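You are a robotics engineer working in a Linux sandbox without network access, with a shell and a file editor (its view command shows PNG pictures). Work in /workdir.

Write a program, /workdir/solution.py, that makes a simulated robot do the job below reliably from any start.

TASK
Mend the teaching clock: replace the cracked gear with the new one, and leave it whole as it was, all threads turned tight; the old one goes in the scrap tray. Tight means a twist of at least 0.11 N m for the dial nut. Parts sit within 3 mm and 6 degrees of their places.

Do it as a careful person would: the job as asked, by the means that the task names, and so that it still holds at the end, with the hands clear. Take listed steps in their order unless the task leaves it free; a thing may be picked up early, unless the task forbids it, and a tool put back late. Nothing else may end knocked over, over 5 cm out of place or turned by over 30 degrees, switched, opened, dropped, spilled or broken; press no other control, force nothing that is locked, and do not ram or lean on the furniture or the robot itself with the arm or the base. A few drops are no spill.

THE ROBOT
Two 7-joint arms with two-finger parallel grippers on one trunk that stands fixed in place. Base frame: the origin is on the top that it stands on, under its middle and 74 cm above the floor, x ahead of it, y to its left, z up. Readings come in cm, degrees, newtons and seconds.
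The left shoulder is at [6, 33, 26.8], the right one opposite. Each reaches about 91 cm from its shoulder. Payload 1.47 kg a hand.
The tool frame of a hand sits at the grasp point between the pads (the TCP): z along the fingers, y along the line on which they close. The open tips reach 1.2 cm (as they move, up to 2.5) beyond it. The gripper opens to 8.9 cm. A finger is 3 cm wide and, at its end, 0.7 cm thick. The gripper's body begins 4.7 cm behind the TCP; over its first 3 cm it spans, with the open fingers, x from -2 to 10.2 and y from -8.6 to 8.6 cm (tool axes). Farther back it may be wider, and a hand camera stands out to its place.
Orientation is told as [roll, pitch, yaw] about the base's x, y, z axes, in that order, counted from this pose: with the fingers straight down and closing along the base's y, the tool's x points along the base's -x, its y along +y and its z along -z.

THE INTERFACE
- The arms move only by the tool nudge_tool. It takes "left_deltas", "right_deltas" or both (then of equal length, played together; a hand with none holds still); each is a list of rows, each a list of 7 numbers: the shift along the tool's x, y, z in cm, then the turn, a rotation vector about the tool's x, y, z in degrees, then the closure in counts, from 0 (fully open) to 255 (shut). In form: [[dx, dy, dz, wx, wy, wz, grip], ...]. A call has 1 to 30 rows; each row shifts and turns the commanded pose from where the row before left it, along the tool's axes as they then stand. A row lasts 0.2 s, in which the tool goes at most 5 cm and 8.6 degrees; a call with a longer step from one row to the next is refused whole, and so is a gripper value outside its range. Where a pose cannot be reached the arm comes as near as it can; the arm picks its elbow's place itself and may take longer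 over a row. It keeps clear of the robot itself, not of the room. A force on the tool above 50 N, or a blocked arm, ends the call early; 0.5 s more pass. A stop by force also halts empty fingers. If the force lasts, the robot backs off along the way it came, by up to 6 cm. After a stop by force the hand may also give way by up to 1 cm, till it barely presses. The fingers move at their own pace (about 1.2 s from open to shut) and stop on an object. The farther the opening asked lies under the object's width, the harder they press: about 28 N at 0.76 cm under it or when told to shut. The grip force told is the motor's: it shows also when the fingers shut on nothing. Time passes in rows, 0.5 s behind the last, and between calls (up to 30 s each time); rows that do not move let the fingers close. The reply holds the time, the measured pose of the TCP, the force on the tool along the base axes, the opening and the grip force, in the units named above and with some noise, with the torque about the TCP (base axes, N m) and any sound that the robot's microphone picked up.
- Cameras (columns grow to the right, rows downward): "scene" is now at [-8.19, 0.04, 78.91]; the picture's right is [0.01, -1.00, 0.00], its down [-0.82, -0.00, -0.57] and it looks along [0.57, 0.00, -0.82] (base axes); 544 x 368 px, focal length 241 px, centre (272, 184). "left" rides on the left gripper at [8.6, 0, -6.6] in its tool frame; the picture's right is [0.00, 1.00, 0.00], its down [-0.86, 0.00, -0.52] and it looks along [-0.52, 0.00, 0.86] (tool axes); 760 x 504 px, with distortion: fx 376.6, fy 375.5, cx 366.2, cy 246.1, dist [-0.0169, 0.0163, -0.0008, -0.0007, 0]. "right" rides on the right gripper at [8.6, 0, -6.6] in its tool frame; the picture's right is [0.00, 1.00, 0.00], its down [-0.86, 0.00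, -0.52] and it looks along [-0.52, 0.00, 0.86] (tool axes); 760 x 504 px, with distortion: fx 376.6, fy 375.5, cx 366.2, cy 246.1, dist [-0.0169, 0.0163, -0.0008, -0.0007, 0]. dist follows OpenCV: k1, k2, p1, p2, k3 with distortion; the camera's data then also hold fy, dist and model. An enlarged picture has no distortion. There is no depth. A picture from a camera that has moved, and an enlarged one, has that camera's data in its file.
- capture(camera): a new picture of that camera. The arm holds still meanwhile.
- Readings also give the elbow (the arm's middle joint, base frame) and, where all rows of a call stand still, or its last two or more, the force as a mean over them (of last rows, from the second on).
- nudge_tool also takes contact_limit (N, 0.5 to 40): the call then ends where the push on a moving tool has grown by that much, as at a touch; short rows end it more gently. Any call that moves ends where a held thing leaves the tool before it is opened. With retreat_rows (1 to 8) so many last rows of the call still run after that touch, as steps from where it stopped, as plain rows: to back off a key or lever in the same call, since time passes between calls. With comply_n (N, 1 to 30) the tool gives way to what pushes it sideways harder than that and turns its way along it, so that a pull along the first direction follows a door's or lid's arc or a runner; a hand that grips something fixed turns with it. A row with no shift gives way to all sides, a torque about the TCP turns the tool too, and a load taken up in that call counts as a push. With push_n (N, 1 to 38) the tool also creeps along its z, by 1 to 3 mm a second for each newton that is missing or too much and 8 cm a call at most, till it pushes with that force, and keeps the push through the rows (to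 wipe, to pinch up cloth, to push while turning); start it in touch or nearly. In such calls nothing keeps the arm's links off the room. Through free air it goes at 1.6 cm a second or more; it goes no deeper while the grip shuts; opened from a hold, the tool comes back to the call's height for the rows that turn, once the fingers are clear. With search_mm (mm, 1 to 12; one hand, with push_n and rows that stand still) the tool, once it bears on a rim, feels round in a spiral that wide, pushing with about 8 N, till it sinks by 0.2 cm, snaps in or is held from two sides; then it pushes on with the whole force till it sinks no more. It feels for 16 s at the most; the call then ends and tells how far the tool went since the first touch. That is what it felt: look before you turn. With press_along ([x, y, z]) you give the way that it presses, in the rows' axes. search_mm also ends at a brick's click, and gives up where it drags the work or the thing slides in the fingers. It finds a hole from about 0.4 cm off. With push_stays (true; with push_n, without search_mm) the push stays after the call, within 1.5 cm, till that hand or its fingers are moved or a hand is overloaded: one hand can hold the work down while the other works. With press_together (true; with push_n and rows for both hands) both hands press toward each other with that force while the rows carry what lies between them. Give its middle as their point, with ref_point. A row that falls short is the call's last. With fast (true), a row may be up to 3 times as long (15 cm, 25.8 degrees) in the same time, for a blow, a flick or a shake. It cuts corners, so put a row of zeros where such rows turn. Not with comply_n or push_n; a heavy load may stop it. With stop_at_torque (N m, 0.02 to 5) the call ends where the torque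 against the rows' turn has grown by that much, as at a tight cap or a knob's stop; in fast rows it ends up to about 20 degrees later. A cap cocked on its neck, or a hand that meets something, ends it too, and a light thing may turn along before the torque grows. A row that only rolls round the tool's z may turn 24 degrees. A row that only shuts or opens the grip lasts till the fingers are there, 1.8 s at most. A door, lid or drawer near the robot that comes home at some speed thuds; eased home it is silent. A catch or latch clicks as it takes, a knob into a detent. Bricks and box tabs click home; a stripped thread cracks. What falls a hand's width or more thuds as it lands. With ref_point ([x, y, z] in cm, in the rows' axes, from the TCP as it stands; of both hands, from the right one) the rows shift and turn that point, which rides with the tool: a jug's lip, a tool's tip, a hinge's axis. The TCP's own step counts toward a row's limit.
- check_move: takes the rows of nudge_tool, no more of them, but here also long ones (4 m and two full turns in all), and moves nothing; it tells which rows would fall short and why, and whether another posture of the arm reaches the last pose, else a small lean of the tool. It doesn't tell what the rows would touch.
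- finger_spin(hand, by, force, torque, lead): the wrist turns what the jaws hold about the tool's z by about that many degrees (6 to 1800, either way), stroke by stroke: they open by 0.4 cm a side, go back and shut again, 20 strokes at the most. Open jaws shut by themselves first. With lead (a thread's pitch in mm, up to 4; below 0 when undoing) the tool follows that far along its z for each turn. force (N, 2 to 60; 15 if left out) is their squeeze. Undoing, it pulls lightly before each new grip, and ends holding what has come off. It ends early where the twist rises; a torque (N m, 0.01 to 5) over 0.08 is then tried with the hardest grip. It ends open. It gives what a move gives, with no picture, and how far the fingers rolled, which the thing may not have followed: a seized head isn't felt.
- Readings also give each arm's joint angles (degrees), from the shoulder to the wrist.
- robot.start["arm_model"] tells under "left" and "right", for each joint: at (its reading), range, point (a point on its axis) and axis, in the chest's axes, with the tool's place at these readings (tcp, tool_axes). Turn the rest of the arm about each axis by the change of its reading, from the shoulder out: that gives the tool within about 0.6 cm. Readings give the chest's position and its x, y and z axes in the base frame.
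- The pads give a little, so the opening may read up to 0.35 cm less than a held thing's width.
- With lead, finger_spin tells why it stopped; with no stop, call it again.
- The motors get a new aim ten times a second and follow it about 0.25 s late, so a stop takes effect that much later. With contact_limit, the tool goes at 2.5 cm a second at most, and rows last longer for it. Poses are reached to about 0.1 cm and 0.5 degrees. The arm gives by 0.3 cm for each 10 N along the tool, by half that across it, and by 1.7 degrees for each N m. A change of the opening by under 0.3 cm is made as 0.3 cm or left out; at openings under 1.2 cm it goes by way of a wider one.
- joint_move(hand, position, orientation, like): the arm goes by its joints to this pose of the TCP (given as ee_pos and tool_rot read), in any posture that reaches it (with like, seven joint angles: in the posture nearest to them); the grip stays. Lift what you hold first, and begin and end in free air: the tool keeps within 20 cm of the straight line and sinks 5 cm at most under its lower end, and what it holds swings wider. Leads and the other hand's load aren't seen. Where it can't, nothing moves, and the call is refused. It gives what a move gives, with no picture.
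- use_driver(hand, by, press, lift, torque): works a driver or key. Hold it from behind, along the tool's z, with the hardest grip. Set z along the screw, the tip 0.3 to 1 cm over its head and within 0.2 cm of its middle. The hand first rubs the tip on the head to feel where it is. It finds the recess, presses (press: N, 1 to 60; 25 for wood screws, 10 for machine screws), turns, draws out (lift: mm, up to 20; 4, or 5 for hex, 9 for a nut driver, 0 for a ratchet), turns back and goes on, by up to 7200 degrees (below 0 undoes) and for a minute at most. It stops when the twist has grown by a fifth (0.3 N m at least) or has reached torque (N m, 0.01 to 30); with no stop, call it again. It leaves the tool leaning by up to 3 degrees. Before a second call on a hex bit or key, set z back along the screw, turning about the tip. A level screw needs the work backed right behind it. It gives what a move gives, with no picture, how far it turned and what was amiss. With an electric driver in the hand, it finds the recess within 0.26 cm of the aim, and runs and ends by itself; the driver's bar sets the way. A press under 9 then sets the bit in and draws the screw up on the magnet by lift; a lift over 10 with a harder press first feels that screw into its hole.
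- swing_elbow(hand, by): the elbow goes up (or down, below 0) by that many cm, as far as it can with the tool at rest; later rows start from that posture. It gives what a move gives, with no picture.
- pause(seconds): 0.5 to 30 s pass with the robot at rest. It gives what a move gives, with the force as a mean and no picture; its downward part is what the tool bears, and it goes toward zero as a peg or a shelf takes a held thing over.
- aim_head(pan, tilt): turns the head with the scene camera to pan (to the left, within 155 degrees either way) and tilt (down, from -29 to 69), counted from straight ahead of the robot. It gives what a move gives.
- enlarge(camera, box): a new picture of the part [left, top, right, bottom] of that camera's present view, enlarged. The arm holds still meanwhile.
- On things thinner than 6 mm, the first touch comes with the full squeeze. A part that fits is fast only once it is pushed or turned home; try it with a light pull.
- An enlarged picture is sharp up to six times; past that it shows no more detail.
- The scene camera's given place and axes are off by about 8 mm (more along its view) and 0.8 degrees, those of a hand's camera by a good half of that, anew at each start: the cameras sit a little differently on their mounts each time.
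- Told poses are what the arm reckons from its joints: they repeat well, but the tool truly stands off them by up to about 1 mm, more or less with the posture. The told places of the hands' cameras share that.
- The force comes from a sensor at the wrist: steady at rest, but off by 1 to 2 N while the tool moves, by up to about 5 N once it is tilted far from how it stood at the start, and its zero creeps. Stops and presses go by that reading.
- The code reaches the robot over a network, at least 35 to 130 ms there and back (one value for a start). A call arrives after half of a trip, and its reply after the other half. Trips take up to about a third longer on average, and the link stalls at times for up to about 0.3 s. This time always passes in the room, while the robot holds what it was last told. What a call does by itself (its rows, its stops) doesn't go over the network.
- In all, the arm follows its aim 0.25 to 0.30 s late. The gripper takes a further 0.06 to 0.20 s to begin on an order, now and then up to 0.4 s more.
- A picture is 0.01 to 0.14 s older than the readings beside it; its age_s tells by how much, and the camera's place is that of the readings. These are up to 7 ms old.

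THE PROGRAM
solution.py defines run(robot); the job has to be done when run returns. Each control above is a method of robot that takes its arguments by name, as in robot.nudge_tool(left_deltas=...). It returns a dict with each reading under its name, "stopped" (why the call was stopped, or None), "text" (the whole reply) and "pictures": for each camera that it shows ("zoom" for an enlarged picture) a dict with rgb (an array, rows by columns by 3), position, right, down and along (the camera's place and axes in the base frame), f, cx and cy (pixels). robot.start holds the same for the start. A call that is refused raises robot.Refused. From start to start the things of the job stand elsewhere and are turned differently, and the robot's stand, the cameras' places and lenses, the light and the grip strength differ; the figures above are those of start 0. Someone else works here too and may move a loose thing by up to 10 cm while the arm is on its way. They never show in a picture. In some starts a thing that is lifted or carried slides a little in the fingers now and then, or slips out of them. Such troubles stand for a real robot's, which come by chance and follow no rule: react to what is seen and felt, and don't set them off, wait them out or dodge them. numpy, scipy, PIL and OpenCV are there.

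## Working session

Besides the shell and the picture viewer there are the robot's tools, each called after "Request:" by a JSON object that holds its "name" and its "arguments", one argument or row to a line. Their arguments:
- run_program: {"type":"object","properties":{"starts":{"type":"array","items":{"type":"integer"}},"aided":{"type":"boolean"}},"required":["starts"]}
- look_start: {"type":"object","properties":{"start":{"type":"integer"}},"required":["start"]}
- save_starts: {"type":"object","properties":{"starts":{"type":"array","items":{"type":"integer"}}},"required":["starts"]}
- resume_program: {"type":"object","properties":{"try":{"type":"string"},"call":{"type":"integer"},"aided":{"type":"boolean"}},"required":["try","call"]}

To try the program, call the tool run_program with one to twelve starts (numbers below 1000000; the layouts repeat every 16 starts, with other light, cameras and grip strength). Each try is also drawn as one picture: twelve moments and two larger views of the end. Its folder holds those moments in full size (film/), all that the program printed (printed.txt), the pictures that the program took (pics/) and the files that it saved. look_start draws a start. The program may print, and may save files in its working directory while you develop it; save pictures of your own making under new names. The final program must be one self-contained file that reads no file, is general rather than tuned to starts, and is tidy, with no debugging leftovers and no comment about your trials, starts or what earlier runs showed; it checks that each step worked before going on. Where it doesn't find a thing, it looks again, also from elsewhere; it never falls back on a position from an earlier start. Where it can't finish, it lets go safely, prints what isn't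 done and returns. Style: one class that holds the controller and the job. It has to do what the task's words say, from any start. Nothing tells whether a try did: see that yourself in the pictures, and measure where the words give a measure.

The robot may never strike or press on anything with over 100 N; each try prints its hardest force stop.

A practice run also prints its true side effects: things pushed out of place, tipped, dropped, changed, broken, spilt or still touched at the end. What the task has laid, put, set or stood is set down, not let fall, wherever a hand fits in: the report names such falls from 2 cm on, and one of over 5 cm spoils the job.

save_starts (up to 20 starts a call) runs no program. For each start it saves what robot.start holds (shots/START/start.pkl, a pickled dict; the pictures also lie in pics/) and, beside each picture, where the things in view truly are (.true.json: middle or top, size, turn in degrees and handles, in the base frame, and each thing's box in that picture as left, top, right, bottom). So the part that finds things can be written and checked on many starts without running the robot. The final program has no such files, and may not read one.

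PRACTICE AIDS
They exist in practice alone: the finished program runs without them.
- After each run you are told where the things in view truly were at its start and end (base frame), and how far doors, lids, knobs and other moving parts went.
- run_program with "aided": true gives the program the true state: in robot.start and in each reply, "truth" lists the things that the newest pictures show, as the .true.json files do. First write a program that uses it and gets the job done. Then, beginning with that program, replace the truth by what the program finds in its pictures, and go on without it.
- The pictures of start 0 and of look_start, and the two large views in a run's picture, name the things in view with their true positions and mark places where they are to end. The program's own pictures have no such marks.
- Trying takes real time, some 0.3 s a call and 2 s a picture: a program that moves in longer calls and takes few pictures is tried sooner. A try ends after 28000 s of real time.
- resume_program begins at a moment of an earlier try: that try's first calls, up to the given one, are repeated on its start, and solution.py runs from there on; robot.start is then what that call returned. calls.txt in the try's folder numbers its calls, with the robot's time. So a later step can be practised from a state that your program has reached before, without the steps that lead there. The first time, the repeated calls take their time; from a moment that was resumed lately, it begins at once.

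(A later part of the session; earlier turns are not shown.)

```bash
cd /workdir; cat src/c_find.py
```

```text
    def blobs(self, view, name):
        """Patches of the part's colour and size: the pixels of their thickest and their farthest point."""
        part, mask = PARTS[name], self.colour_mask(view, name).astype(np.uint8)
        mask = cv2.morphologyEx(mask, cv2.MORPH_OPEN, np.ones((3, 3)))
        count, labels, stats, _ = cv2.connectedComponentsWithStats(mask)
        found = []
        for label in np.nonzero(stats[:, cv2.CC_STAT_AREA] > 40)[0]:
            if label == 0:
                continue
            patch = (labels == label).astype(np.uint8)
            shade = np.median(self.hsv(view)[patch > 0, 1])
            outline = max(cv2.findContours(patch, cv2.RETR_EXTERNAL, cv2.CHAIN_APPROX_NONE)[0], key=len)
            depth = cv2.distanceTransform(cv2.fillPoly(patch, [outline], 1), cv2.DIST_L2, 5)
            middle = np.argwhere(depth > 0.92 * depth.max()).mean(0)[::-1]
            track = np.array([self.on_plane(view, middle, z) for z in np.arange(FACE_Z - 1, 9.5, 0.5)])
            from_arbor = np.linalg.norm(track[:, :2] - self.dial[:2], axis=1)
            spot = track[from_arbor.argmin() if from_arbor.min() < 2.5 else 0]
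            size = depth.max() * np.linalg.norm(spot - view.origin) / view.focal[0] / part.discs[0][0]
            x, y, _ = self.in_clock(spot)
            if 0.4 < size < 1.7 and part.shade[0] < shade < part.shade[1] and abs(x) < 48 and -28 < y < 21:
                far = outline[np.linalg.norm(outline[:, 0] - middle, axis=1).argmax(), 0]
                found.append(SimpleNamespace(middle=middle, far=far.astype(float), track=track, spot=spot,
                                             misfit=abs(np.log(size))))
        return sorted(found, key=lambda blob: blob.misfit)

    def look_for(self, name, view, pose, spread, covered=False):
        """Fits a part that ought to lie near the given pose."""
        shapes = [self.silhouette(view, name, pose[0])]
        best = pose, 0.0
        for turn in (0, -7, 7, -16, 16) if PARTS[name].pointer else (0,):
            result = self.fit(name, shapes, (pose[0], self.turn(UP * turn) @ pose[1]), spread, covered=covered)
            best = max(best, result, key=lambda found: found[1])
            if best[1] > 0.87:
                break
        return best

    def crossing(self, views, pixels):
        """The point nearest to the rays through one pixel of each view."""
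        left, right = np.zeros((3, 3)), np.zeros(3)
        for view, pixel in zip(views, pixels):
            origin, ray = self.rays(view, pixel)
            across = np.eye(3) - np.outer(ray, ray) / (ray @ ray)
            left, right = left + across, right + across @ origin
        return np.linalg.lstsq(left, right, rcond=None)[0]

    def any_pose(self, name, sightings):
        """Pose of a part that lies in whatever way, from (view, enlarged view, blob) seen from several sides."""
        part, (views, close_views, blobs) = PARTS[name], zip(*sightings)
        middle = self.crossing(views, [blob.middle for blob in blobs])
        shapes = [self.silhouette(view, name, middle) for view in close_views]
        if part.pointer:
            tips = [self.crossing(views, [blob.far for blob in blobs])]
            tips += [self.on_plane(view, blob.far, middle[2]) for view, blob in zip(views, blobs)]
            lines = []
            for line in self.unit(tips - middle):
                if all(line @ other < 0.97 for other in lines):
                    lines.append(line)
        else:
            lines = [self.turn(UP * angle)[:, 0] for angle in (0, 60, 120)]
        results = []
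        for number, line in enumerate(lines):
            level = self.turn(UP * self.bearing(line)) @ self.turn([0, -np.degrees(np.arcsin(line[2])), 0])
            for roll in (0, 180, 35, -35, 145, -145, 90, -90):
                if number == 0 or part.pointer or roll % 180:
                    axes = level @ self.turn([roll, 0, 0])
                    start = middle - axes[:, 2] * part.discs[0][2] / 2, axes
                    results.append(self.fit(name, shapes, start, [1, 1, 1, 25, 25, 25], covered=True))

        def merit(result):
            pose, match = result
            gaps = np.concatenate([self.outline_gap(name, pose, shape.origin, shape.edge) for shape in shapes])
            sunk = max(self.floor(pose[0]) - 0.2 - self.lowest(name, pose), 0)
            return match + np.exp(-abs(gaps) / 0.06).mean() - 0.3 * sunk + 0.1 * (abs(pose[1][2, 2]) > 0.99)

        (position, axes), match = max(results, key=merit)
        if name == NUT and axes[2, 2] < 0:
            position, axes = position + axes[:, 2] * part.discs[0][2], axes @ self.turn([180, 0, 0])
        if not part.pointer:
            axes = axes @ self.turn(UP * (self.bearing(axes[2]) - 90))
        ground = min((0, BOARD_Z, TRAY_Z, FACE_Z), key=lambda height: abs(position[2] - 0.1 - height))
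        if axes[2, 2] > 0.99 and abs(position[2] - 0.1 - ground) < 0.2:
            position, axes = np.r_[position[:2], ground], self.turn(UP * self.bearing(axes[:, 0]))
        return (position, axes), match

    def floor(self, point):
        """Height of the table, the board or the dial under a point."""
        local = abs(self.in_clock(point)[:2])
        return FACE_Z if np.hypot(*local) < DIAL_RADIUS - 3.5 else BOARD_Z * (local < BOARD_HALF - 3).all()

    @staticmethod
    def board_grid(step, half):
        return np.meshgrid(*[np.arange(-reach, reach + step / 2, step) for reach in half])

    def find_tray(self, views):
        """Middle of the black tray, or None."""
        x, y = self.board_grid(0.25, BOARD_HALF + 12)
        points, votes, count = self.on_clock(x, y, 1.9), np.zeros(x.shape), np.zeros(x.shape)
        for view in views:
            colours, shown = self.sample(view, points)
            votes += np.where((colours / self.white).max(-1) < 0.33, 1, -1) * shown
            count += shown
        dark = votes / np.maximum(count, 1)
        size = abs(np.mgrid[-30:31, -30:31]).max(0) * 0.25
        inside, around = (size < TRAY_HALF) & (size > 3.3), size > TRAY_HALF + 0.3
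        score = cv2.filter2D(dark, -1, inside / inside.sum() - around / around.sum(), borderType=cv2.BORDER_CONSTANT)
        score[(abs(x) > BOARD_HALF[0] + 6) | (abs(y) > BOARD_HALF[1] + 5)] = 0
        best = np.unravel_index(score.argmax(), score.shape)
        return self.on_clock(x[best], y[best], TRAY_Z) if score[best] > 0.7 else None

    def map_board(self, views):
        """Notes how much bare board there is around each of its points."""
        x, y = self.board_grid(0.2, BOARD_HALF)
        points, votes = self.on_clock(x, y, BOARD_Z), np.zeros(x.shape)
        for view in views:
            colours, shown = self.sample(view, points)
            colours = colours / self.white
            tint = (colours[..., 0] - colours[..., 2]) / (colours.max(-1) + 0.02)
            bare = (tint > -0.35) & (tint < 0.06) & (colours.max(-1) > 0.3) & (colours.max(-1) < 0.8)
            votes += np.where(bare, 1, -0.9) * shown
        bare = np.pad((votes > 0) & (np.hypot(x, y) > DIAL_RADIUS), 1).astype(np.uint8)
        self.bare = points, 0.2 * cv2.distanceTransform(bare, cv2.DIST_L2, 5)[1:-1, 1:-1]
```

```bash
cd /workdir; sed -n 1,470p src/d_motion.py
```

```text
    # ------------------------------------------------------------------ the arm

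    def call(self, control, **arguments):
        reply = getattr(self.robot, control)(**arguments)
        if f"{self.hand}_ee_pos" in reply:
            self.state = reply
        return reply

    def reading(self, name):
        return self.state[f"{self.hand}_{name}"]

    def tool(self):
        axes = Rotation.from_euler("xyz", self.reading("tool_rot"), degrees=True).as_matrix()
        return np.array(self.reading("ee_pos"), float), axes @ FINGERS_DOWN

    def other_hand(self):
        return "left" if self.hand == "right" else "right"

    @contextmanager
    def helper(self):
        """Lets the other hand work for a while."""
        held, self.held, self.hand = self.held, None, self.other_hand()
        try:
            yield
        finally:
            self.held, self.hand = held, self.other_hand()

    def shoulder(self, hand=None):
        return self.robot.start["chest position"] + np.array(self.robot.start["arm_model"][hand or self.hand]["point"][0])

    def facing(self, heading):
        """Tool axes with the fingers straight down and the camera on the side of that heading."""
        return self.turn(UP * heading) @ np.diag([1.0, -1.0, -1.0])

    def rolled(self, position, roll):
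        """The upright tool pose at a position with the wrist rolled so far from the middle of its range."""
        return position, self.facing(self.bearing(position - self.shoulder()) + roll)

    def roll_of(self, pose):
        return self.wrap(self.bearing(pose[1][:, 1]) + 90 - self.bearing(pose[0] - self.shoulder()))

    def stretch(self, pose):
        """How far out from the shoulder the wrist is at a tool pose."""
        return np.linalg.norm((pose[0] - 26 * pose[1][:, 2] - self.shoulder())[:2])

    def reaches(self, pose):
        return 23.5 < self.stretch(pose) < 70.3 and abs(self.roll_of(pose)) < WRIST_RANGE + 15

    def play(self, rows, **options):
        """Plays rows of shifts and turns; tells whether a stop that was asked for ended them."""
        rows = [[*map(float, row), self.grip[self.hand]] for row in rows]
        for first in range(0, len(rows), 30):
            reply = self.call("nudge_tool", **{f"{self.hand}_deltas": rows[first:first + 30]}, **options)
            stopped = reply["stopped"] or ""
            if "held thing" in stopped or self.held and self.reading("opening") < 0.3 * self.taken.width:
                raise Slipped("a part slipped out of the fingers")
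            if "blocked" in stopped or stopped and not options:
                raise Blocked(f"the arm was stopped: {stopped}")
            if stopped:
                return True
        return False

    def move(self, pose, step=3.0, **options):
        """Goes straight to a pose, rolling the way that the wrist allows."""
        start = self.tool()
        swing = self.wrap(self.bearing(pose[1][:, 1]) - self.bearing(start[1][:, 1]))
        if abs(swing) > 20:
            swing += 360 * np.round((self.roll_of(pose) - self.roll_of(start) - swing) / 360)
        lean = Rotation.from_matrix(start[1].T @ self.turn(-UP * swing) @ pose[1]).as_rotvec(degrees=True)
        shift = pose[0] - start[0]
        count = int(np.ceil(max(np.linalg.norm(shift) / step, (abs(swing) + np.linalg.norm(lean)) / 8.4, 1)))
        way = [self.turn(UP * swing * share) @ start[1] @ self.turn(lean * share) for share in np.linspace(0, 1, count + 1)]
        return self.play([[*(shift / count) @ a, *Rotation.from_matrix(a.T @ b).as_rotvec(degrees=True)]
                          for a, b in zip(way, way[1:])], **options)

    def swing_to(self, pose, like=None):
        """Goes to a pose through free air by the joints; unless told otherwise with the elbow up."""
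        spin = self.robot.start["arm_model"][self.hand]["axis"][0][2]
        like = like or [float(spin * self.bearing(pose[0] - self.shoulder())), 10, 0, 90, 0, 80, 0]
        angles = Rotation.from_matrix(pose[1] @ FINGERS_DOWN).as_euler("xyz", degrees=True)
        self.call("joint_move", hand=self.hand, position=pose[0].tolist(), orientation=angles.tolist(), like=like)

    def shift(self, offset, step=3.0, **options):
        position, axes = self.tool()
        return self.move((position + offset, axes), step, **options)

    def settle(self, pose, within):
        """Goes to a pose until the point just beyond the finger tips lies that near its aim."""
        for _ in range(5):
            position, axes = self.tool()
            miss = (position - pose[0] + 3 * (axes - pose[1])[:, 2]) @ pose[1]
            there = np.linalg.norm(miss * [1, 1, 0.2]) < within and np.allclose(axes, pose[1], atol=0.016)
            if there or np.linalg.norm(self.reading("wrist_force")) > 9:
                return
            self.move(pose)

    def rise(self, height=TRAVEL_Z):
        gap = height - self.tool()[0][2]
        if gap > 0.3:
            self.shift(UP * gap)

    def retreat(self, height):
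        """Takes the hand up to a height, and in from a far reach."""
        self.rise()
        position, axes = self.tool()
        out = (position - self.shoulder()) * [1, 1, 0]
        inward = out * min(0, 50 / np.linalg.norm(out) - 1)
        self.move((position + inward + UP * max(height - position[2], 0), axes), 4.5)

    def travel(self, pose):
        """Goes to a pose by way of a height that clears the clock; tells whether it met something on the way down."""
        self.rise()
        position, axes = pose
        above = np.r_[position[:2], max(position[2], TRAVEL_Z)], axes
        self.move(above)
        if np.linalg.norm(self.tool()[0] - above[0]) > 2 and self.reaches(above):     # the arm is in an awkward posture
            self.rise(24)
            self.swing_to((np.r_[position[:2], 24], axes))
            self.move(above)
        return position[2] < TRAVEL_Z - 0.1 and self.move(pose, 0.5, contact_limit=6)

    def stroke(self, angle, step=23.0, rise=0.0, **options):
        """Rolls the tool about its own axis; above zero is anticlockwise seen from above."""
        count = max(1, int(np.ceil(abs(angle) / step)))
        return self.play([[0, 0, -rise / count, 0, 0, -angle / count]] * count, **options)

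    def aim_jaws(self, opening):
        """Sets the opening that the next rows ask for."""
        self.grip[self.hand] = int(np.interp(opening, [0, 1.2, 2.28, 3.29, 5.4, 8.88], [255, 220, 190, 160, 100, 0]))

    def jaws(self, opening):
        self.aim_jaws(opening)
        self.play([np.zeros(6)])
        return self.reading("opening")

    def look(self):
        return self.view_of(self.call("capture", camera=self.hand)["pictures"][self.hand], True)

    def look_closely(self, view, camera, point, radius):
        """An enlarged picture of what lies within the radius around a point of that view."""
        size = np.array(view.rgb.shape[1::-1])
        half = np.clip(view.focal[0] * radius / ((point - view.origin) @ view.axes[:, 2]) / size[1], 0.09, 0.5) * size
        middle = np.clip(self.project(view, point), half, size - half)
        box = [int(value) for value in np.r_[middle - half, middle + half]]
        return self.view_of(self.call("enlarge", camera=camera, box=box)["pictures"]["zoom"], view.on_hand)

    # ------------------------------------------------------------------ getting to know the place

    def find_clock(self):
        picture = self.state["pictures"]["scene"]
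        for pan, tilt in ((0, 55), (-35, 50), (35, 50), (0, 35), (None, None)):
            view = self.view_of(picture, False)
            rough = self.spot_dial(view)
            if rough is not None:
                close = self.look_closely(view, "scene", np.r_[rough[:2], FACE_Z], 15)
                found = self.measure_dial(close, rough, known_turn=False)
                if found:
                    self.dial = found[0]
                    return
            if pan is None:
                raise Trouble("the clock's dial is nowhere to be seen")
            for self.hand in ("left", "right"):
                self.stand_aside(33)
            self.call("aim_head", pan=pan, tilt=tilt)
            picture = self.call("capture", camera="scene")["pictures"]["scene"]

    def stand_aside(self, distance):
        """Lifts the hand high and takes it that far to its own side."""
        self.retreat(42)
        self.move((np.array([50, np.sign(self.shoulder()[1]) * distance, 46]), self.tool()[1]), 4.5)

    def choose_arm(self):
        """Takes the arm that stays off the side of the 12, where the leaflet stands, if it reaches the whole board."""
        ends = self.on_clock([20, -24], [-7, 8], 0)
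        reach = {hand: np.linalg.norm((ends - self.shoulder(hand))[:, :2], axis=1).max() for hand in ("left", "right")}
        working = min(reach, key=lambda hand: self.in_clock(self.shoulder(hand))[1])
        if reach[working] > 70:
            working = min(reach, key=reach.get)
        self.hand = working
        if self.in_clock(self.shoulder())[1] > 25:      # a stretched upper arm would sink onto the leaflet
            self.span = 62.0
        with self.helper():
            self.stand_aside(min(33, np.sign(self.shoulder()[1]) * self.dial[1] + 43))

    def survey(self):
        """Looks at the clock from several sides; calibrates the hand camera and finds the tray and the gear."""
        self.rise(36)
        self.swing_to(self.rolled(self.on_clock(0, 0, 35), 0))
        self.aim_jaws(4)
        views = [self.look()]
        for stations in (((10, -2, 23, 110), (-10, -2, 23, -10), (0, 0, 16, -WRIST_RANGE)),
                         ((8, -6, 26, -70), (-8, -6, 26, 50), (0, -3, 20, WRIST_RANGE))):
            for *place, roll in stations:
                self.move(self.rolled(self.on_clock(*place), roll), 4)
                views.append(self.look())
            if self.calibrate(views):
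                self.tray = self.find_tray(views)
                if self.tray is not None:
                    break
        if self.tray is None:
            raise Trouble("the dial or the scrap tray could not be made out")
        self.map_board(views)
        self.poses = {name: self.seat(name) for name in self.stack}
        gears = [blob for view in views for blob in self.blobs(view, NEW_GEAR)
                 if np.linalg.norm(self.in_clock(blob.spot)[:2]) > DIAL_RADIUS]
        if gears:
            spot = min(gears, key=lambda blob: blob.misfit).spot
            self.poses[NEW_GEAR] = np.r_[spot[:2], BOARD_Z], self.seat(NEW_GEAR)[1]
        else:
            self.poses[NEW_GEAR] = self.search(NEW_GEAR)

    def follow_dial(self, view):
        found = self.measure_dial(view, self.dial)
        if found and len(found[2][0]) > 24:
            self.dial = found[0]

    def lookout(self, spot, height, roll):
        """A tool pose within reach from which the camera sees the spot."""
        position = np.r_[spot[:2], height]
        for _ in range(2):
            position = np.r_[spot[:2], height] + self.rolled(position, roll)[1][:, 0] * (height - 14) * 0.4
            x, y, _ = self.in_clock(position)
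            out = self.on_clock(np.clip(x, -36, 24), min(y, 6), height) - self.shoulder() * [1, 1, 0]
            radius = np.hypot(*out[:2])
            position = np.r_[self.shoulder()[:2] + out[:2] * np.clip(radius, 26, self.span + 2 - 0.2 * height) / radius, height]
        return self.rolled(position, roll)

    def search(self, name):
        """Finds a part that is not where it was, and how it lies."""
        self.aim_jaws(8.8)
        last = self.poses.get(name, self.seat(name))[0]
        others = [pose[0] for other, pose in self.poses.items()
                  if other != name and other not in self.strays and PARTS[other].discs == PARTS[name].discs]
        tried = []
        for spot, height, roll in [(last, 22, 0), (last, 22, 120), (last, 22, -120)] + [
                (self.on_clock(x, -4, 0), 30, roll) for x, roll in ((-20, -90), (-20, 90), (16, 90), (16, -90))]:
            self.travel(self.lookout(spot, height, roll))
            for blob in self.blobs(self.look(), name)[:3]:
                if any(np.linalg.norm((blob.spot - place)[:2]) < 2 for place in others + tried):
                    continue
                sightings = []
                for side in sorted((-110, 0, 110), key=lambda angle: abs(angle - roll - 1)):
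                    self.travel(self.lookout(blob.spot, 15, side))
                    view = self.look()
                    for other in self.blobs(view, name):
                        gaps = np.linalg.norm(other.track - blob.track, axis=1)
                        if gaps.min() < 3:
                            middle = self.on_plane(view, (other.middle + other.far) / 2, other.track[gaps.argmin(), 2])
                            sightings.append((view, self.look_closely(view, self.hand, middle, 7), other))
                            break
                pose, match = self.any_pose(name, sightings) if len(sightings) > 1 else (None, 0)
                if match > 0.7:
                    self.strays.discard(name)
                    return pose
                tried.append(blob.spot)
        raise Trouble(f"the {name} is nowhere to be seen")

    # ------------------------------------------------------------------ taking and putting

    def obstacles(self, but=None):
        """What stands on the board, as upright cylinders (x, y, radius, top)."""
        things = [(*self.dial[:2], DIAL_RADIUS, FACE_Z)]
        things += [(*self.seat(name)[0][:2], 0.45, PARTS[name].pin) for name in (NUT, NEW_GEAR)]
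        for along in np.linspace(-1, 1, 9):
            for x, y in ((along, -1), (along, 1), (-1, along), (1, along)):
                things.append((*self.on_clock(*self.in_clock(self.tray) + 5.2 * np.array([x, y, 0]))[:2], 0.6, 3.0))
        for name, (position, axes) in self.poses.items():
            part = PARTS[name]
            if name != but and name not in self.strays:
                things += [(*position[:2], radius, position[2] + top) for radius, _, top in part.discs]
                for x in np.arange(1.5, part.pointer[3], 0.5) if part.pointer else ():
                    half, neck, barb, _, _, top = part.pointer
                    point = position + axes @ [x, 0, top]
                    things.append((*point[:2], barb if abs(x - neck - 0.3) < 0.6 else half, point[2] + 0.1))
        return np.array(things)

    def crowding(self, pose, opening, obstacles):
        """How deep the open gripper would get into the things around it and toward the leaflet."""
        inner, tip = opening / 2, self.finger_tip(opening - 1.4)
        profile = (0, 0), (0.8, 0), (1.0, 0.6), (1.25, 1.2), (1.45, 1.75), (1.9, 2.9), (2.3, 4.1)
        points = [(x, side * (inner + out), tip - back)
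                  for side in (-1, 1) for x in np.linspace(-1.5, 1.5, 5) for out, back in profile]
        points += [(x, y, -4.7) for x in (-2, 4, 10.2) for y in (-7, -3, 0, 3, 7)]
        points = pose[0] + np.array(points) @ pose[1].T
        sideways = obstacles[:, 2] + 0.3 - np.linalg.norm(points[:, None, :2] - obstacles[:, :2], axis=2)
        depth = np.minimum(sideways, obstacles[:, 3] + 0.05 - points[:, 2:]).max(1)
        local = self.in_clock(points)
        ground = BOARD_Z * (abs(local[:, :2]) < BOARD_HALF + 1).all(1) + 0.05
        return max(depth.max(), (ground - points[:, 2]).max(), 0.2 * (local[:, 1].max() - 18), 0)

    def holding_pose(self, goal, hold):
        """The tool pose that puts a part so held at the goal."""
        axes = goal[1] @ hold[1].T
        return goal[0] - axes @ hold[0], axes

    def above(self, goal, height=TRAVEL_Z):
        """The tool pose that holds the held part over its goal."""
        position, axes = self.holding_pose(goal, self.hold)
        return np.r_[position[:2], height], axes

    def grasp(self, grip, heading, lean=0, aside=0, play=1.4):
        """Works a grip out: the camera toward a heading of the part's frame, the tool leaning and set off so far."""
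        side = self.turn([-grip.roll, 0, 0])
        axes = side @ self.facing(heading) @ self.turn([0, lean, 0])
        tips = grip.spot + side[:, 2] * 1.5 * abs(np.sin(np.radians(lean))) + axes[:, 0] * aside
        hold = (axes[:, 2] * self.finger_tip(grip.width) - tips) @ axes, axes.T
        cost = 42 * grip.makeshift + abs(lean) + 8 * abs(aside) + 16 * (1.4 - play)
        if grip.headings is ALONG:
            backward = heading > 90
            cost += 8 * (heading % 180 > 0) + (20 * (not backward) if grip.roll else 4 * backward)
        return SimpleNamespace(grip=grip, hold=hold, opening=grip.width + play, cost=cost)

    def grasps(self, name, pose):
        """The ways to take a part that lies like this."""
        roll = self.bearing(pose[1][2, :0:-1])
        for grip in PARTS[name].grips[:1 if name in self.stack else None]:
            if abs(self.wrap(grip.roll - roll)) < 55:
                stances = [(lean, 0) for lean in (0, -6, 6, -12, 12, -20, 20)[:5 if name in (NUT, MINUTE) else 7]]
                if grip.makeshift:
                    stances[3:] = (0, -0.9), (0, 0.9)
                for heading, stance, play in product(grip.headings, stances, (1.4, 0.9)):
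                    yield self.grasp(grip, heading, *stance, play)

    def plan_grasp(self, name, pose, goal):
        """The grasp that is clear and within reach here and, if it can be, at the goal; None if all are cramped."""
        obstacles, choices = self.obstacles(name), []
        for grasp in self.grasps(name, pose):
            here = self.holding_pose(pose, grasp.hold)
            if not self.reaches(here) or self.tilt(-here[1][:, 2]) > 55:
                continue
            hover = here[0] - here[1][:, 2] * HOVER, here[1]
            crowding = max(self.crowding(at, grasp.opening, obstacles) for at in (here, hover))
            balks = sum(np.linalg.norm(at - here[0]) < 0.7 and abs(axes[:, 1] @ here[1][:, 1]) > 0.95
                        for at, axes in self.balked)
            cramp = 80 * crowding + 300 * max(crowding - 0.2, 0) + 70 * balks
            cost = (cramp + grasp.cost + 6 * max(self.stretch(here) - self.span, 0)
                    + abs(self.roll_of(here) - self.roll_of(self.tool())) / 100)
            if grasp.grip is PARTS[name].grips[0]:
                there = self.holding_pose(goal, grasp.hold)
                cost += min(20 * self.crowding(there, grasp.opening, obstacles) + 40 * (not self.reaches(there)), 40)
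            choices.append((cost, cramp, grasp))
        _, cramp, grasp = min(choices, key=lambda choice: choice[0], default=(0, 0, None))
        return grasp if cramp < 60 or name in self.stack else None

    def locate(self, name):
        """Looks for a part that got away; one that has landed on its pin counts as sitting wrongly there."""
        position, _ = self.poses[name] = self.search(name)
        if np.linalg.norm((position - self.seat(name)[0])[:2]) < 0.5 and position[2] < PARTS[name].pin - 0.1:
            self.stack += [name] * (name not in self.stack)
            self.misfits.add(name)
            raise Slipped(f"the {name} has fallen back on its pin")
        self.stack = [other for other in self.stack if other != name]
        self.misfits.discard(name)

    def approach(self, name, goal):
        """Hovers over the part and looks at it; gives the grasp planned for it."""
        for _ in range(8):
            if name in self.strays:
                self.locate(name)
            pose = self.poses[name]
            if 55 < self.tilt(pose[1][:, 2]) < 125 and self.tip_over(name):
                continue
            grasp = self.plan_grasp(name, pose, goal)
            if grasp is None:
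                if not self.push_clear(name):
                    raise Trouble(f"the {name} lies where the fingers cannot get at it")
                continue
            position, axes = self.holding_pose(pose, grasp.hold)
            self.aim_jaws(grasp.opening)
            if self.travel((position - axes[:, 2] * HOVER, axes)):
                self.balked.append((position, axes))
                continue
            view = self.look()
            if name in self.stack:
                self.follow_dial(view)
                found, match = self.inspect(name, view)
            else:
                found, match = self.look_for(name, view, pose, LYING, covered=True)
            if match > (0.45 if name in self.stack else 0.7):
                self.poses[name] = found
                if np.linalg.norm(found[0] - pose[0]) < 1 and found[1][:, 0] @ pose[1][:, 0] > 0.9:
                    return grasp
            else:
                self.strays.add(name)
        raise Trouble(f"the {name} could not be approached")

    def shove(self, name, middle, reach, ways, length):
        """Pushes a part with the side of the shut fingers; tells whether there was room for that.

        The tips aim at middle and meet the part that reach before it. ways: (cost, direction) to choose from.
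        """
        obstacles, choices = self.obstacles(name), []
        for (cost, way), heading, aside in product(ways, (90, -90), (0, -0.8, 0.8)):
            axes = self.facing(self.bearing(way) + heading)
            start = middle - way * (reach + 1.7) + axes[:, 0] * aside + UP * TIP
            crowding = max(self.crowding((start + way * far, axes), 0, obstacles) for far in np.linspace(0, length, 4))
            if crowding < 0.2 and self.reaches((start, axes)):
                choices.append((cost + 5 * crowding + abs(aside) + abs(self.roll_of((start, axes))) / 500, start, axes, way))
        if not choices:
            return False
        _, start, axes, way = min(choices, key=lambda choice: choice[0])
        self.aim_jaws(0)
        if not self.travel((start, axes)):
            self.shift(way * length, 0.2, contact_limit=4)
            self.shift(-way * 0.5)
        self.rise()
        self.strays.add(name)
        self.balked.clear()
        return True

    def tip_over(self, name):
        """Pushes a part that stands on its rim over onto its underside."""
        (position, axes), (radius, _, height) = self.poses[name], PARTS[name].discs[0]
        way = self.unit(-axes[:, 2] * [1, 1, 0])
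        ways = [(0, way), (0, -way)] if name == NUT else [(0, way)]
        return self.shove(name, position + axes[:, 2] * height / 2 + UP * 0.6 * radius, height / 2, ways, 1.4 + 0.7 * radius)

    def push_clear(self, name):
        """Pushes a part that lies too close to something into the open."""
        (position, axes), obstacles, ways = self.poses[name], self.obstacles(name), []
        middle = np.r_[position[:2], self.lowest(name, (position, axes)) + 0.3]
        walls = obstacles[obstacles[:, 3] > middle[2]]
        for angle in range(0, 360, 15):
            way = self.turn(UP * angle)[:, 0]
            track = middle + np.arange(5.0)[:, None] * way
            room = (np.linalg.norm(track[:, None, :2] - walls[:, :2], axis=2) - walls[:, 2]).min(1)
            clear = room.min() > min(room[0], PARTS[name].discs[0][0] + 0.3) - 0.15
            if clear and (not PARTS[name].pointer or way @ axes[:, 0] > -0.3):
                ways.append((10 * (self.floor(track[-1]) < self.floor(middle)) - min(room[-1], 5), way))
        return self.shove(name, middle, PARTS[name].discs[0][0], ways, 6)

    def close_on(self, name, grasp):
        """Goes down around the part and shuts the jaws; tells whether they hold it."""
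        pose, width = self.holding_pose(self.poses[name], grasp.hold), grasp.grip.width
        self.settle((pose[0] - pose[1][:, 2] * (HOVER - 0.4), pose[1]), 0.12)
        self.move(pose, 0.4, contact_limit=5)
        if np.linalg.norm(self.tool()[0] - pose[0]) < 0.4 and abs(self.jaws(0) - width) < min(0.35, 0.7 * width):
            position, axes = self.tool()
            x, _, z = (self.poses[name][0] - position) @ axes
            self.held, self.taken, self.hold = name, grasp.grip, (np.array([x, grasp.hold[0][1], z]), grasp.hold[1])
            self.balked.clear()
            return True
        self.balked.append(pose)
        self.let_go(grasp.opening)
        return False

    def let_go(self, opening=None, back=HOVER):
        opening = opening or self.reading("opening") + 1.3
        self.held = None
        self.jaws(opening)
        self.shift(-back * self.tool()[1][:, 2], 1.5)

    def lift(self):
        """Draws the held part straight up, off its pin if it sits on one."""
        name = self.held
        clear = self.tool()[0][2] + (PARTS[name].pin - PARTS[name].seat[2] + 0.4 if name in self.stack else 1.2)
        for _ in range(5):
            if not self.shift(UP * max(clear - self.tool()[0][2], 0.1), 0.4, contact_limit=7):
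                break
        else:
            self.let_go()
            raise Slipped(f"the {name} does not come free")
        if name in self.stack:
            self.stack.remove(name)
            self.misfits.discard(name)
        self.rise()

    def take(self, name, goal):
        """Picks a part up so that it is held upright."""
        for _ in range(8):
```

```bash
cd /workdir; sed -n 471,920p src/d_motion.py
```

```text
            if self.close_on(name, self.approach(name, goal)):
                self.lift()
                if self.taken.roll and not self.taken.makeshift:
                    self.turn_over()
                if self.taken is PARTS[name].grips[0]:
                    return
                self.park()
        raise Trouble(f"the {name} could not be gripped")

    def offer(self):
        """Leans the hand so that the held part's flat end points up toward the other arm."""
        if not PARTS[self.held].pointer:
            self.hold = self.hold[0], self.hold[1] @ self.turn(UP * self.bearing(-self.hold[1][0]))
        x, y, _ = self.in_clock(np.array([48.0, 0, 0]))
        spot = self.on_clock(x, min(y, 0), 16.5)
        heading = self.bearing((self.shoulder(self.other_hand()) - spot) * [1, 2.5, 0])
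        position, axes = self.holding_pose((spot, self.facing(heading) @ self.turn([0, 55, 0])), self.hold)
        self.travel((position + UP * 2, self.facing(self.bearing(axes[:, 1]) + 90)))
        self.move((position, axes))
        self.check_hold()

    def pinch(self, pose):
        """Brings the fingers around a flat end that is held out; tells whether they shut on it."""
        position, axes = pose
        self.swing_to((position - axes[:, 2] * 6 + UP * 15, axes))
        self.aim_jaws(2.6)
        self.move((position - axes[:, 2] * 5, axes))
        self.settle((position - axes[:, 2] * 4, axes), 0.12)
        return not self.move(pose, 0.4, contact_limit=5) and self.jaws(0) < 0.8

    def take_back(self, name):
        grasp = self.grasp(PARTS[name].grips[0], 180 * (self.hold[1][0, 0] < 0))
        self.aim_jaws(grasp.opening)
        for _ in range(3):
            position, axes = self.holding_pose(self.poses[name], grasp.hold)
            self.move((position - axes[:, 2] * 3, axes))
            self.poses[name], match = self.look_for(name, self.look(), self.poses[name], [0.2, 0.2, 0.2, 2, 2, 2])
            if match > 0.45 and self.close_on(name, grasp):
                return
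        self.shift(-self.tool()[1][:, 2] * 8)
        with self.helper():
            self.shift(UP * (4 - self.tool()[0][2]), 0.4, contact_limit=3)
        raise Slipped(f"the {name} could not be taken back")

    def turn_over(self):
        """Rights the held part: the other hand takes it by its flat end, rolls it over and hands it back."""
        name, (x, z) = self.held, PARTS[self.held].handle
        axes = np.array([[0, 0, -1], [1, 0, 0], [0, -1, 0]])
        hold = -np.array([x + TIP, 0, z]) @ axes, axes.T
        self.offer()
        pose = self.holding_pose(self.held_pose(), hold)
        with self.helper():
            home = self.tool(), self.reading("joint angles")
        try:
            with self.helper():
                taken = self.pinch(pose)
            if taken:
                self.strays.add(name)
                self.let_go(back=6)
                with self.helper():
                    self.stroke(-180, 15)
                    position, axes = self.tool()
                self.poses[name] = position + axes @ hold[0], axes @ hold[1]
                self.take_back(name)
                self.strays.discard(name)
        finally:
            with self.helper():
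                self.let_go(2.6, back=6)
                self.rise(40)
                self.swing_to(*home)
        position, axes = self.tool()
        self.move((position + UP * 2, self.facing(self.bearing(axes[:, 1]) + 90)))

    def held_pose(self):
        position, axes = self.tool()
        return position + axes @ self.hold[0], axes @ self.hold[1]

    def check_hold(self):
        """Measures how the part sits in the fingers now; gives the view."""
        name, view = self.held, self.look()
        pose, (position, axes) = self.held_pose(), self.tool()
        close = self.look_closely(view, self.hand, pose[0], max(PARTS[name].discs[0][0], 2.2))
        shapes = [self.silhouette(picture, name, pose[0]) for picture in (view, close)]
        best = pose, 0.0
        for slide, turn in ((0, 0), (0, 8), (0, -8), (0.7, 0), (0.4, 16), (0.4, -16)):
            start = pose[0] + axes[:, 2] * slide, self.turn(pose[1][:, 2] * turn * bool(PARTS[name].pointer)) @ pose[1]
            best = max(best, self.fit(name, shapes, start, [0.2, 0.08, 0.3, 1.5, 5, 8], axes), key=lambda found: found[1])
            if best[1] > 0.9:
                break
        (place, turn), match = best
        if not PARTS[name].pointer:
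            turn = turn @ self.turn(UP * self.bearing(pose[1][:, 0] @ turn))
        if match > 0.65:
            self.hold = (place - position) @ axes, axes.T @ turn
        return view, match > 0.65

    def lower(self, goal):
        """Sets the held part down at the goal; tells whether it came to rest there."""
        position, axes = self.holding_pose(goal, self.hold)
        self.move((np.r_[position[:2], self.tool()[0][2]], axes))
        self.move((position + UP * 3.2, axes))
        if not self.move((position + UP * 0.7, axes), 0.4, contact_limit=5):
            ground = self.lowest(self.held, goal)
            tips = position[2] + axes[2] @ [0, 0, self.finger_tip(self.reading("opening"))] - abs(axes[2, :2]) @ [1.5, 2]
            self.move((position - UP * min(0.6, tips - ground - 0.17), axes), 0.12, contact_limit=3)
        if self.held_pose()[0][2] > goal[0][2] + 1.1:
            self.rise()
            return False
        name, self.poses[self.held] = self.held, (np.r_[self.held_pose()[0][:2], goal[0][2]], goal[1])
        self.let_go()
        pose, match = self.look_for(name, self.look(), self.poses[name], LYING)
        if match < 0.7:
            self.strays.add(name)
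        else:
            self.poses[name] = pose
        return True

    def free_place(self, name, taken=()):
        """A pose on the bare board, close to the dial, with room for the part and the fingers."""
        part, axes = PARTS[name], self.seat(name)[1]
        points, room = self.bare
        room = room.copy()
        for x, y, radius, _ in [*self.obstacles(name), *[(*place[:2], 1.5, 0) for place in taken]]:
            room = np.minimum(room, np.hypot(points[..., 0] - x, points[..., 1] - y) - radius)
        lack = np.maximum(4.6 - room, 0)
        for x in np.arange(3, part.pointer[3] + 1, 1.0) if part.pointer else ():
            columns, rows = np.round(self.turn(UP * part.turn)[:2, 0] * x / 0.2).astype(int)
            lack = np.maximum(lack, 1.8 - np.roll(room, (-rows, -columns), (0, 1)))
        local, reach = self.in_clock(points), np.linalg.norm((points - self.shoulder())[..., :2], axis=-1)
        cost = (20 * lack + np.hypot(local[..., 0], local[..., 1]) + 2 * np.maximum(local[..., 1] - 2, 0)
                + 5 * abs(reach - np.clip(reach, 30, self.span - 2)))
        return points[np.unravel_index(cost.argmin(), cost.shape)], axes

    def park(self):
        """Lays the held part on the bare board."""
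        taken = []
        for _ in range(4):
            position, axes = self.free_place(self.held, taken)
            axes = axes @ self.turn([self.taken.roll, 0, 0])
            position = position + UP * (BOARD_Z - self.lowest(self.held, (position, axes)))
            axes = self.reachable_turn(position, axes)
            self.travel(self.above((position, axes)))
            self.check_hold()
            if self.lower((position, axes)):
                return
            taken.append(position)
        raise Trouble(f"there is no room to put the {self.held} down")

    def reachable_turn(self, position, axes):
        """The part's axes, turned no more than the wrist needs to put it there; a round part stays as it is."""
        if not PARTS[self.held].pointer:
            axes = self.turn(UP * (self.bearing(self.held_pose()[1][:, 0]) - self.bearing(axes[:, 0]))) @ axes
        obstacles = self.obstacles(self.held)

        def cost(turn):
            pose = self.holding_pose((position, self.turn(UP * turn) @ axes), self.hold)
            return abs(turn) + 999 * (not self.reaches(pose)) + 100 * self.crowding(pose, 3.5, obstacles)

        return self.turn(UP * min(range(-180, 180, 10), key=cost)) @ axes

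    def scrap(self):
        """Lays the held gear in the tray."""
        for height in (TRAVEL_Z, 24, 24):
            self.travel(self.above((self.tray, self.reachable_turn(self.tray, np.eye(3))), height))
            tray = self.find_tray([self.check_hold()[0]])
            if tray is None:
                continue
            self.tray = tray
            if self.lower((tray, self.reachable_turn(tray, np.eye(3)))):
                offset = self.in_clock(self.poses[OLD_GEAR][0]) - self.in_clock(tray)
                self.scrapped = OLD_GEAR not in self.strays and np.hypot(*offset[:2]) < 2
                return
        raise Trouble("the cracked gear could not be laid in the tray")

    # ------------------------------------------------------------------ work on the clock

    def inspect(self, name, view):
        """Pose of a part that ought to sit on its pin."""
        position, axes = self.seat(name)
        axes = self.turn(UP * self.bearing(self.poses[name][1][:, 0])) if PARTS[name].pointer else axes
        axes = axes @ self.turn([0, 4 * (name == MINUTE), 0])
        best = self.look_for(name, view, (position, axes), SEATED, covered=True)
        if best[1] < 0.7:
            others = [(position + UP * height, axes) for height in (0.8, 1.6)] + [self.poses[name]]
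            for blob in self.blobs(view, name)[:1] if PARTS[name].pointer else ():
                heading = self.bearing(self.on_plane(view, blob.far, position[2] + PARTS[name].pointer[5]) - position)
                others.append((position, self.turn(UP * heading)))
            for pose in others:
                found = self.look_for(name, view, pose, SEATED, covered=True)
                best = found if found[1] > best[1] + 0.05 else best
        return best

    def check_clock(self):
        """Looks at the parts on the clock and notes those that do not sit right."""
        view = self.look()
        self.follow_dial(view)
        for name in self.stack:
            (position, axes), match = self.inspect(name, view)
            place = self.seat(name)[0]
            if match > 0.5:
                self.poses[name] = position, axes
            if name == self.stack[-1] and (match < 0.5 or abs(position[2] - place[2]) > 0.27) or abs(self.askew(name)) > 5:
                self.misfits.add(name)

    def askew(self, name):
        """By how much a hand on the clock points off its place."""
        turn = self.bearing(self.poses[name][1][:, 0]) - self.bearing(self.seat(name)[1][:, 0])
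        return self.wrap(turn) if PARTS[name].pointer else 0

    def true_up(self, name):
        """Turns the hand that was just put on until it points right."""
        for _ in range(4):
            if abs(self.askew(name)) < 2.2 or not self.close_on(name, self.approach(name, self.seat(name))):
                return
            position, axes = self.held_pose()
            self.move(self.holding_pose((position, self.turn(-UP * self.askew(name)) @ axes), self.hold))
            self.let_go()
            self.misfits.discard(name)
            self.check_clock()

    def line_up(self, goal):
        """Brings the held part's bore right over its pin; tells whether the hold allows it."""
        name = self.held
        for _ in range(3):
            view, seen = self.check_hold()
            self.follow_dial(view)
            position = np.r_[self.seat(name)[0][:2], PARTS[name].pin + 0.25]
            pose = self.holding_pose((position, goal), self.hold)
            if not seen or not self.reaches(pose) or self.tilt(-pose[1][:, 2]) > 25:
                return False
            near = np.linalg.norm(pose[0] - self.tool()[0]) < 0.4
            if near:
                self.settle(pose, 0.04)
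                break
            self.settle((np.r_[pose[0][:2], max(pose[0][2], self.tool()[0][2] - 0.3)], pose[1]), 0.2)
            self.move(pose)
        return True

    def slide_on(self, name):
        """Slides the held gear or hand down its pin onto its seat."""
        part, (place, upright) = PARTS[name], self.seat(name)
        position, axes = self.holding_pose((place, upright), self.hold)
        if not self.reaches((position, axes)):
            return False
        self.travel((np.r_[position[:2], TRAVEL_Z], axes))
        on_pin = False
        for attempt in range(7):
            if not on_pin and not self.line_up(upright):
                return False
            self.shift(UP * (place[2] - 0.3 - self.held_pose()[0][2]), 0.16, contact_limit=4)
            if self.held_pose()[0][2] < place[2] + 0.25:
                return True
            if attempt > 0:
                self.play([np.zeros(6)] * 3, push_n=7, search_mm=3)
            on_pin = self.held_pose()[0][2] < part.pin - 0.45
            if not on_pin:
                self.shift(UP * 0.45)
        return False

    def regrip_nut(self, roll, height):
        """Opens the fingers, rolls the wrist back and grips the nut anew, the tips at that height."""
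        self.held = None
        self.jaws(4.0)
        self.stroke(roll - self.roll_of(self.tool()))
        self.move(self.rolled(self.on_clock(0, 0, height + TIP), roll))
        if abs(self.jaws(0) - PARTS[NUT].grips[0].width) > 0.35:
            raise Slipped("the nut is not on the arbor")

    def nut_is_free(self):
        """Pulls lightly at the gripped nut."""
        start = self.tool()[0][2]
        for needed in (0.1, 0.28):
            self.play([[0, 0, -0.11, 0, 0, 0]] * 2)
            if self.tool()[0][2] - start < needed:
                return False
        return True

    def unscrew(self):
        """Turns the nut off the arbor and lifts it."""
        self.aim_jaws(4.0)
        self.travel(self.rolled(self.on_clock(0, 0, TRAVEL_Z), -WRIST_RANGE))
        view = self.look()
        self.follow_dial(view)
        (position, _), match = self.inspect(NUT, view)
        if match < 0.6:
            raise Trouble("the nut is not to be seen on the arbor")
        bottom = max(position[2], PARTS[NUT].seat[2])
        pose = self.rolled(self.on_clock(0, 0, bottom + 0.2 + TIP), -WRIST_RANGE)
        self.settle((pose[0] + UP * 2.6, pose[1]), 0.12)
        self.move(pose, 0.4, contact_limit=6)
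        self.twist, rise = 0.0, PITCH * 2 * WRIST_RANGE / 360
        for _ in range(14):
            self.regrip_nut(-WRIST_RANGE, min(bottom, 7.95) + 0.15)
            self.stroke(2 * WRIST_RANGE, rise=rise)
            bottom += rise
            if self.nut_is_free():
                self.held, self.taken = NUT, PARTS[NUT].grips[0]
                self.hold = self.grasp(self.taken, 0).hold
                return self.lift()
        raise Trouble("the nut does not come off")

    def screw_on(self):
        """Starts the held nut on the arbor and turns it down until it bears."""
        place, axes = self.rolled(self.seat(NUT)[0], WRIST_RANGE)
        heading = self.bearing(axes[:, 1]) - self.bearing(self.holding_pose((place, np.eye(3)), self.hold)[1][:, 1])
        upright = self.turn(UP * heading)
        position, axes = self.holding_pose((place, upright), self.hold)
        if self.tilt(-axes[:, 2]) > 6:
            return False
        self.travel((np.r_[position[:2], TRAVEL_Z], axes))
        for attempt in range(4):
            if not self.line_up(upright) or self.tilt(-self.tool()[1][:, 2]) > 6:
                return False
            self.shift(-UP * 1.0, 0.1, contact_limit=4)
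            if attempt == 3:
                self.play([np.zeros(6)] * 3, push_n=6, search_mm=2)
            if self.held_pose()[0][2] < PARTS[NUT].pin - 0.1 or attempt == 3:
                break
            self.shift(UP * 0.35)
        self.shift(-UP * 0.1)
        self.stack.append(NUT)
        self.poses[NUT] = self.seat(NUT)
        self.held, sink = None, PITCH * 2 * WRIST_RANGE / 360
        for count in range(14):
            bears = self.stroke(-WRIST_RANGE - self.roll_of(self.tool()), 23 if count < 6 else 10, -sink, stop_at_torque=0.07)
            if bears and self.tighten():
                return True
            self.regrip_nut(WRIST_RANGE, 7.5)
        return True

    def twist_reading(self):
        self.play([np.zeros(6)] * 2)
        return self.reading("moment")[2]

    def tighten(self):
        """Turns the nut on in small steps, reading the twist; tells whether it took any."""
        self.jaws(4.0)
        self.stroke(60 - self.roll_of(self.tool()))
        self.move(self.rolled(self.on_clock(0, 0, 7.4 + TIP), 60))
        zero = self.twist_reading()
        self.jaws(0)
        self.twist = 0.0
        for step in range(60):
            self.play([[0, 0, 0, 0, 0, 3 if self.twist < 0.1 else 1.5], np.zeros(6), np.zeros(6)])
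            self.twist = self.reading("moment")[2] - zero
            if self.twist > TIGHTEN_TO or step > 30 and self.twist < 0.05:
                break
        return self.twist > TIGHT + 0.02

    # ------------------------------------------------------------------ the job

    def put_away(self, name):
        """Takes a part off the clock, or from wherever it lies, and lays it aside."""
        if name == NUT and name in self.stack:
            self.unscrew()
        else:
            self.take(name, (self.tray, self.seat(name)[1]) if name == OLD_GEAR else self.free_place(name))
        if name == OLD_GEAR:
            self.scrap()
        else:
            self.park()

    def put_on(self, name):
        """Takes a part and mounts it; a part that will not go on as it is held is laid down again."""
        self.take(name, self.seat(name))
        if not (self.screw_on() if name == NUT else self.slide_on(name)):
            self.shift(UP * max(TRAVEL_Z - self.tool()[0][2], 0.1), 0.4, contact_limit=10)
            return self.park()
        if name not in self.stack:
            self.stack.append(name)
        self.poses[name] = self.seat(name)
        self.let_go()
        self.check_clock()
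        self.true_up(name)
        if name == NUT and self.twist < TIGHT + 0.02:
            self.misfits.add(NUT)

    def next_step(self):
        """Does what the clock needs next; tells whether there was anything to do."""
        goal = [NEW_GEAR, HOUR, MINUTE, NUT]
        sound = self.stack == goal[:len(self.stack)] and not self.misfits
        wanted = goal[len(self.stack)] if sound and len(self.stack) < len(goal) else None
        on_dial = {name for name, pose in self.poses.items() if np.hypot(*self.in_clock(pose[0])[:2]) < DIAL_RADIUS}
        in_the_way = sorted((self.strays | on_dial) - {wanted} - set(self.stack))
        if self.held:
            self.park()
        elif in_the_way:
            self.put_away(in_the_way[0])
        elif not sound:
            self.put_away(self.stack[-1])
        elif not self.scrapped:
            self.put_away(OLD_GEAR)
        elif wanted:
            self.put_on(wanted)
        else:
            return False
        return True

    def note_loss(self):
        """Opens the empty fingers and marks the part that got away."""
        name, self.held = self.held, None
        if name:
            self.poses[name] = self.tool()[0], self.poses[name][1]
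            self.strays.add(name)
            self.misfits.discard(name)
            self.stack = [other for other in self.stack if other != name]
        self.jaws(max(4.0, self.reading("opening") + 1.3))

    def note_block(self):
        """Backs out; after a block at a far reach the wrist keeps closer to the shoulder."""
        if self.stretch(self.tool()) > 58:
            self.span = min(self.span, self.stretch(self.tool()) - 4)
        self.retreat(TRAVEL_Z)

    def withdraw(self):
        """Lays down whatever is still held and takes the hand clear."""
        for step in (lambda: self.held and self.park(), lambda: self.let_go(4.5), lambda: self.retreat(28)):
            try:
                step()
            except (Trouble, self.robot.Refused):
                self.held = None

    def mend(self):
        try:
            self.find_clock()
            self.choose_arm()
            self.survey()
            for _ in range(30):
                try:
                    if not self.next_step():
                        print(f"The clock is mended; the nut took {self.twist:.2f} N m.")
                        break
                except Slipped:
                    self.note_loss()
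                except Blocked:
                    self.note_block()
            else:
                raise Trouble("too many steps went wrong")
        except (Trouble, self.robot.Refused) as trouble:
            missing = [name for name in (NEW_GEAR, HOUR, MINUTE, NUT) if name not in self.stack or name in self.misfits]
            print(f"Not finished: {trouble}. Not mounted rightly: {', '.join(missing) or 'nothing'}. "
                  f"The cracked gear is {'' if self.scrapped else 'not '}in the tray.")
        self.withdraw()


def run(robot):
    ClockMender(robot).mend()
```

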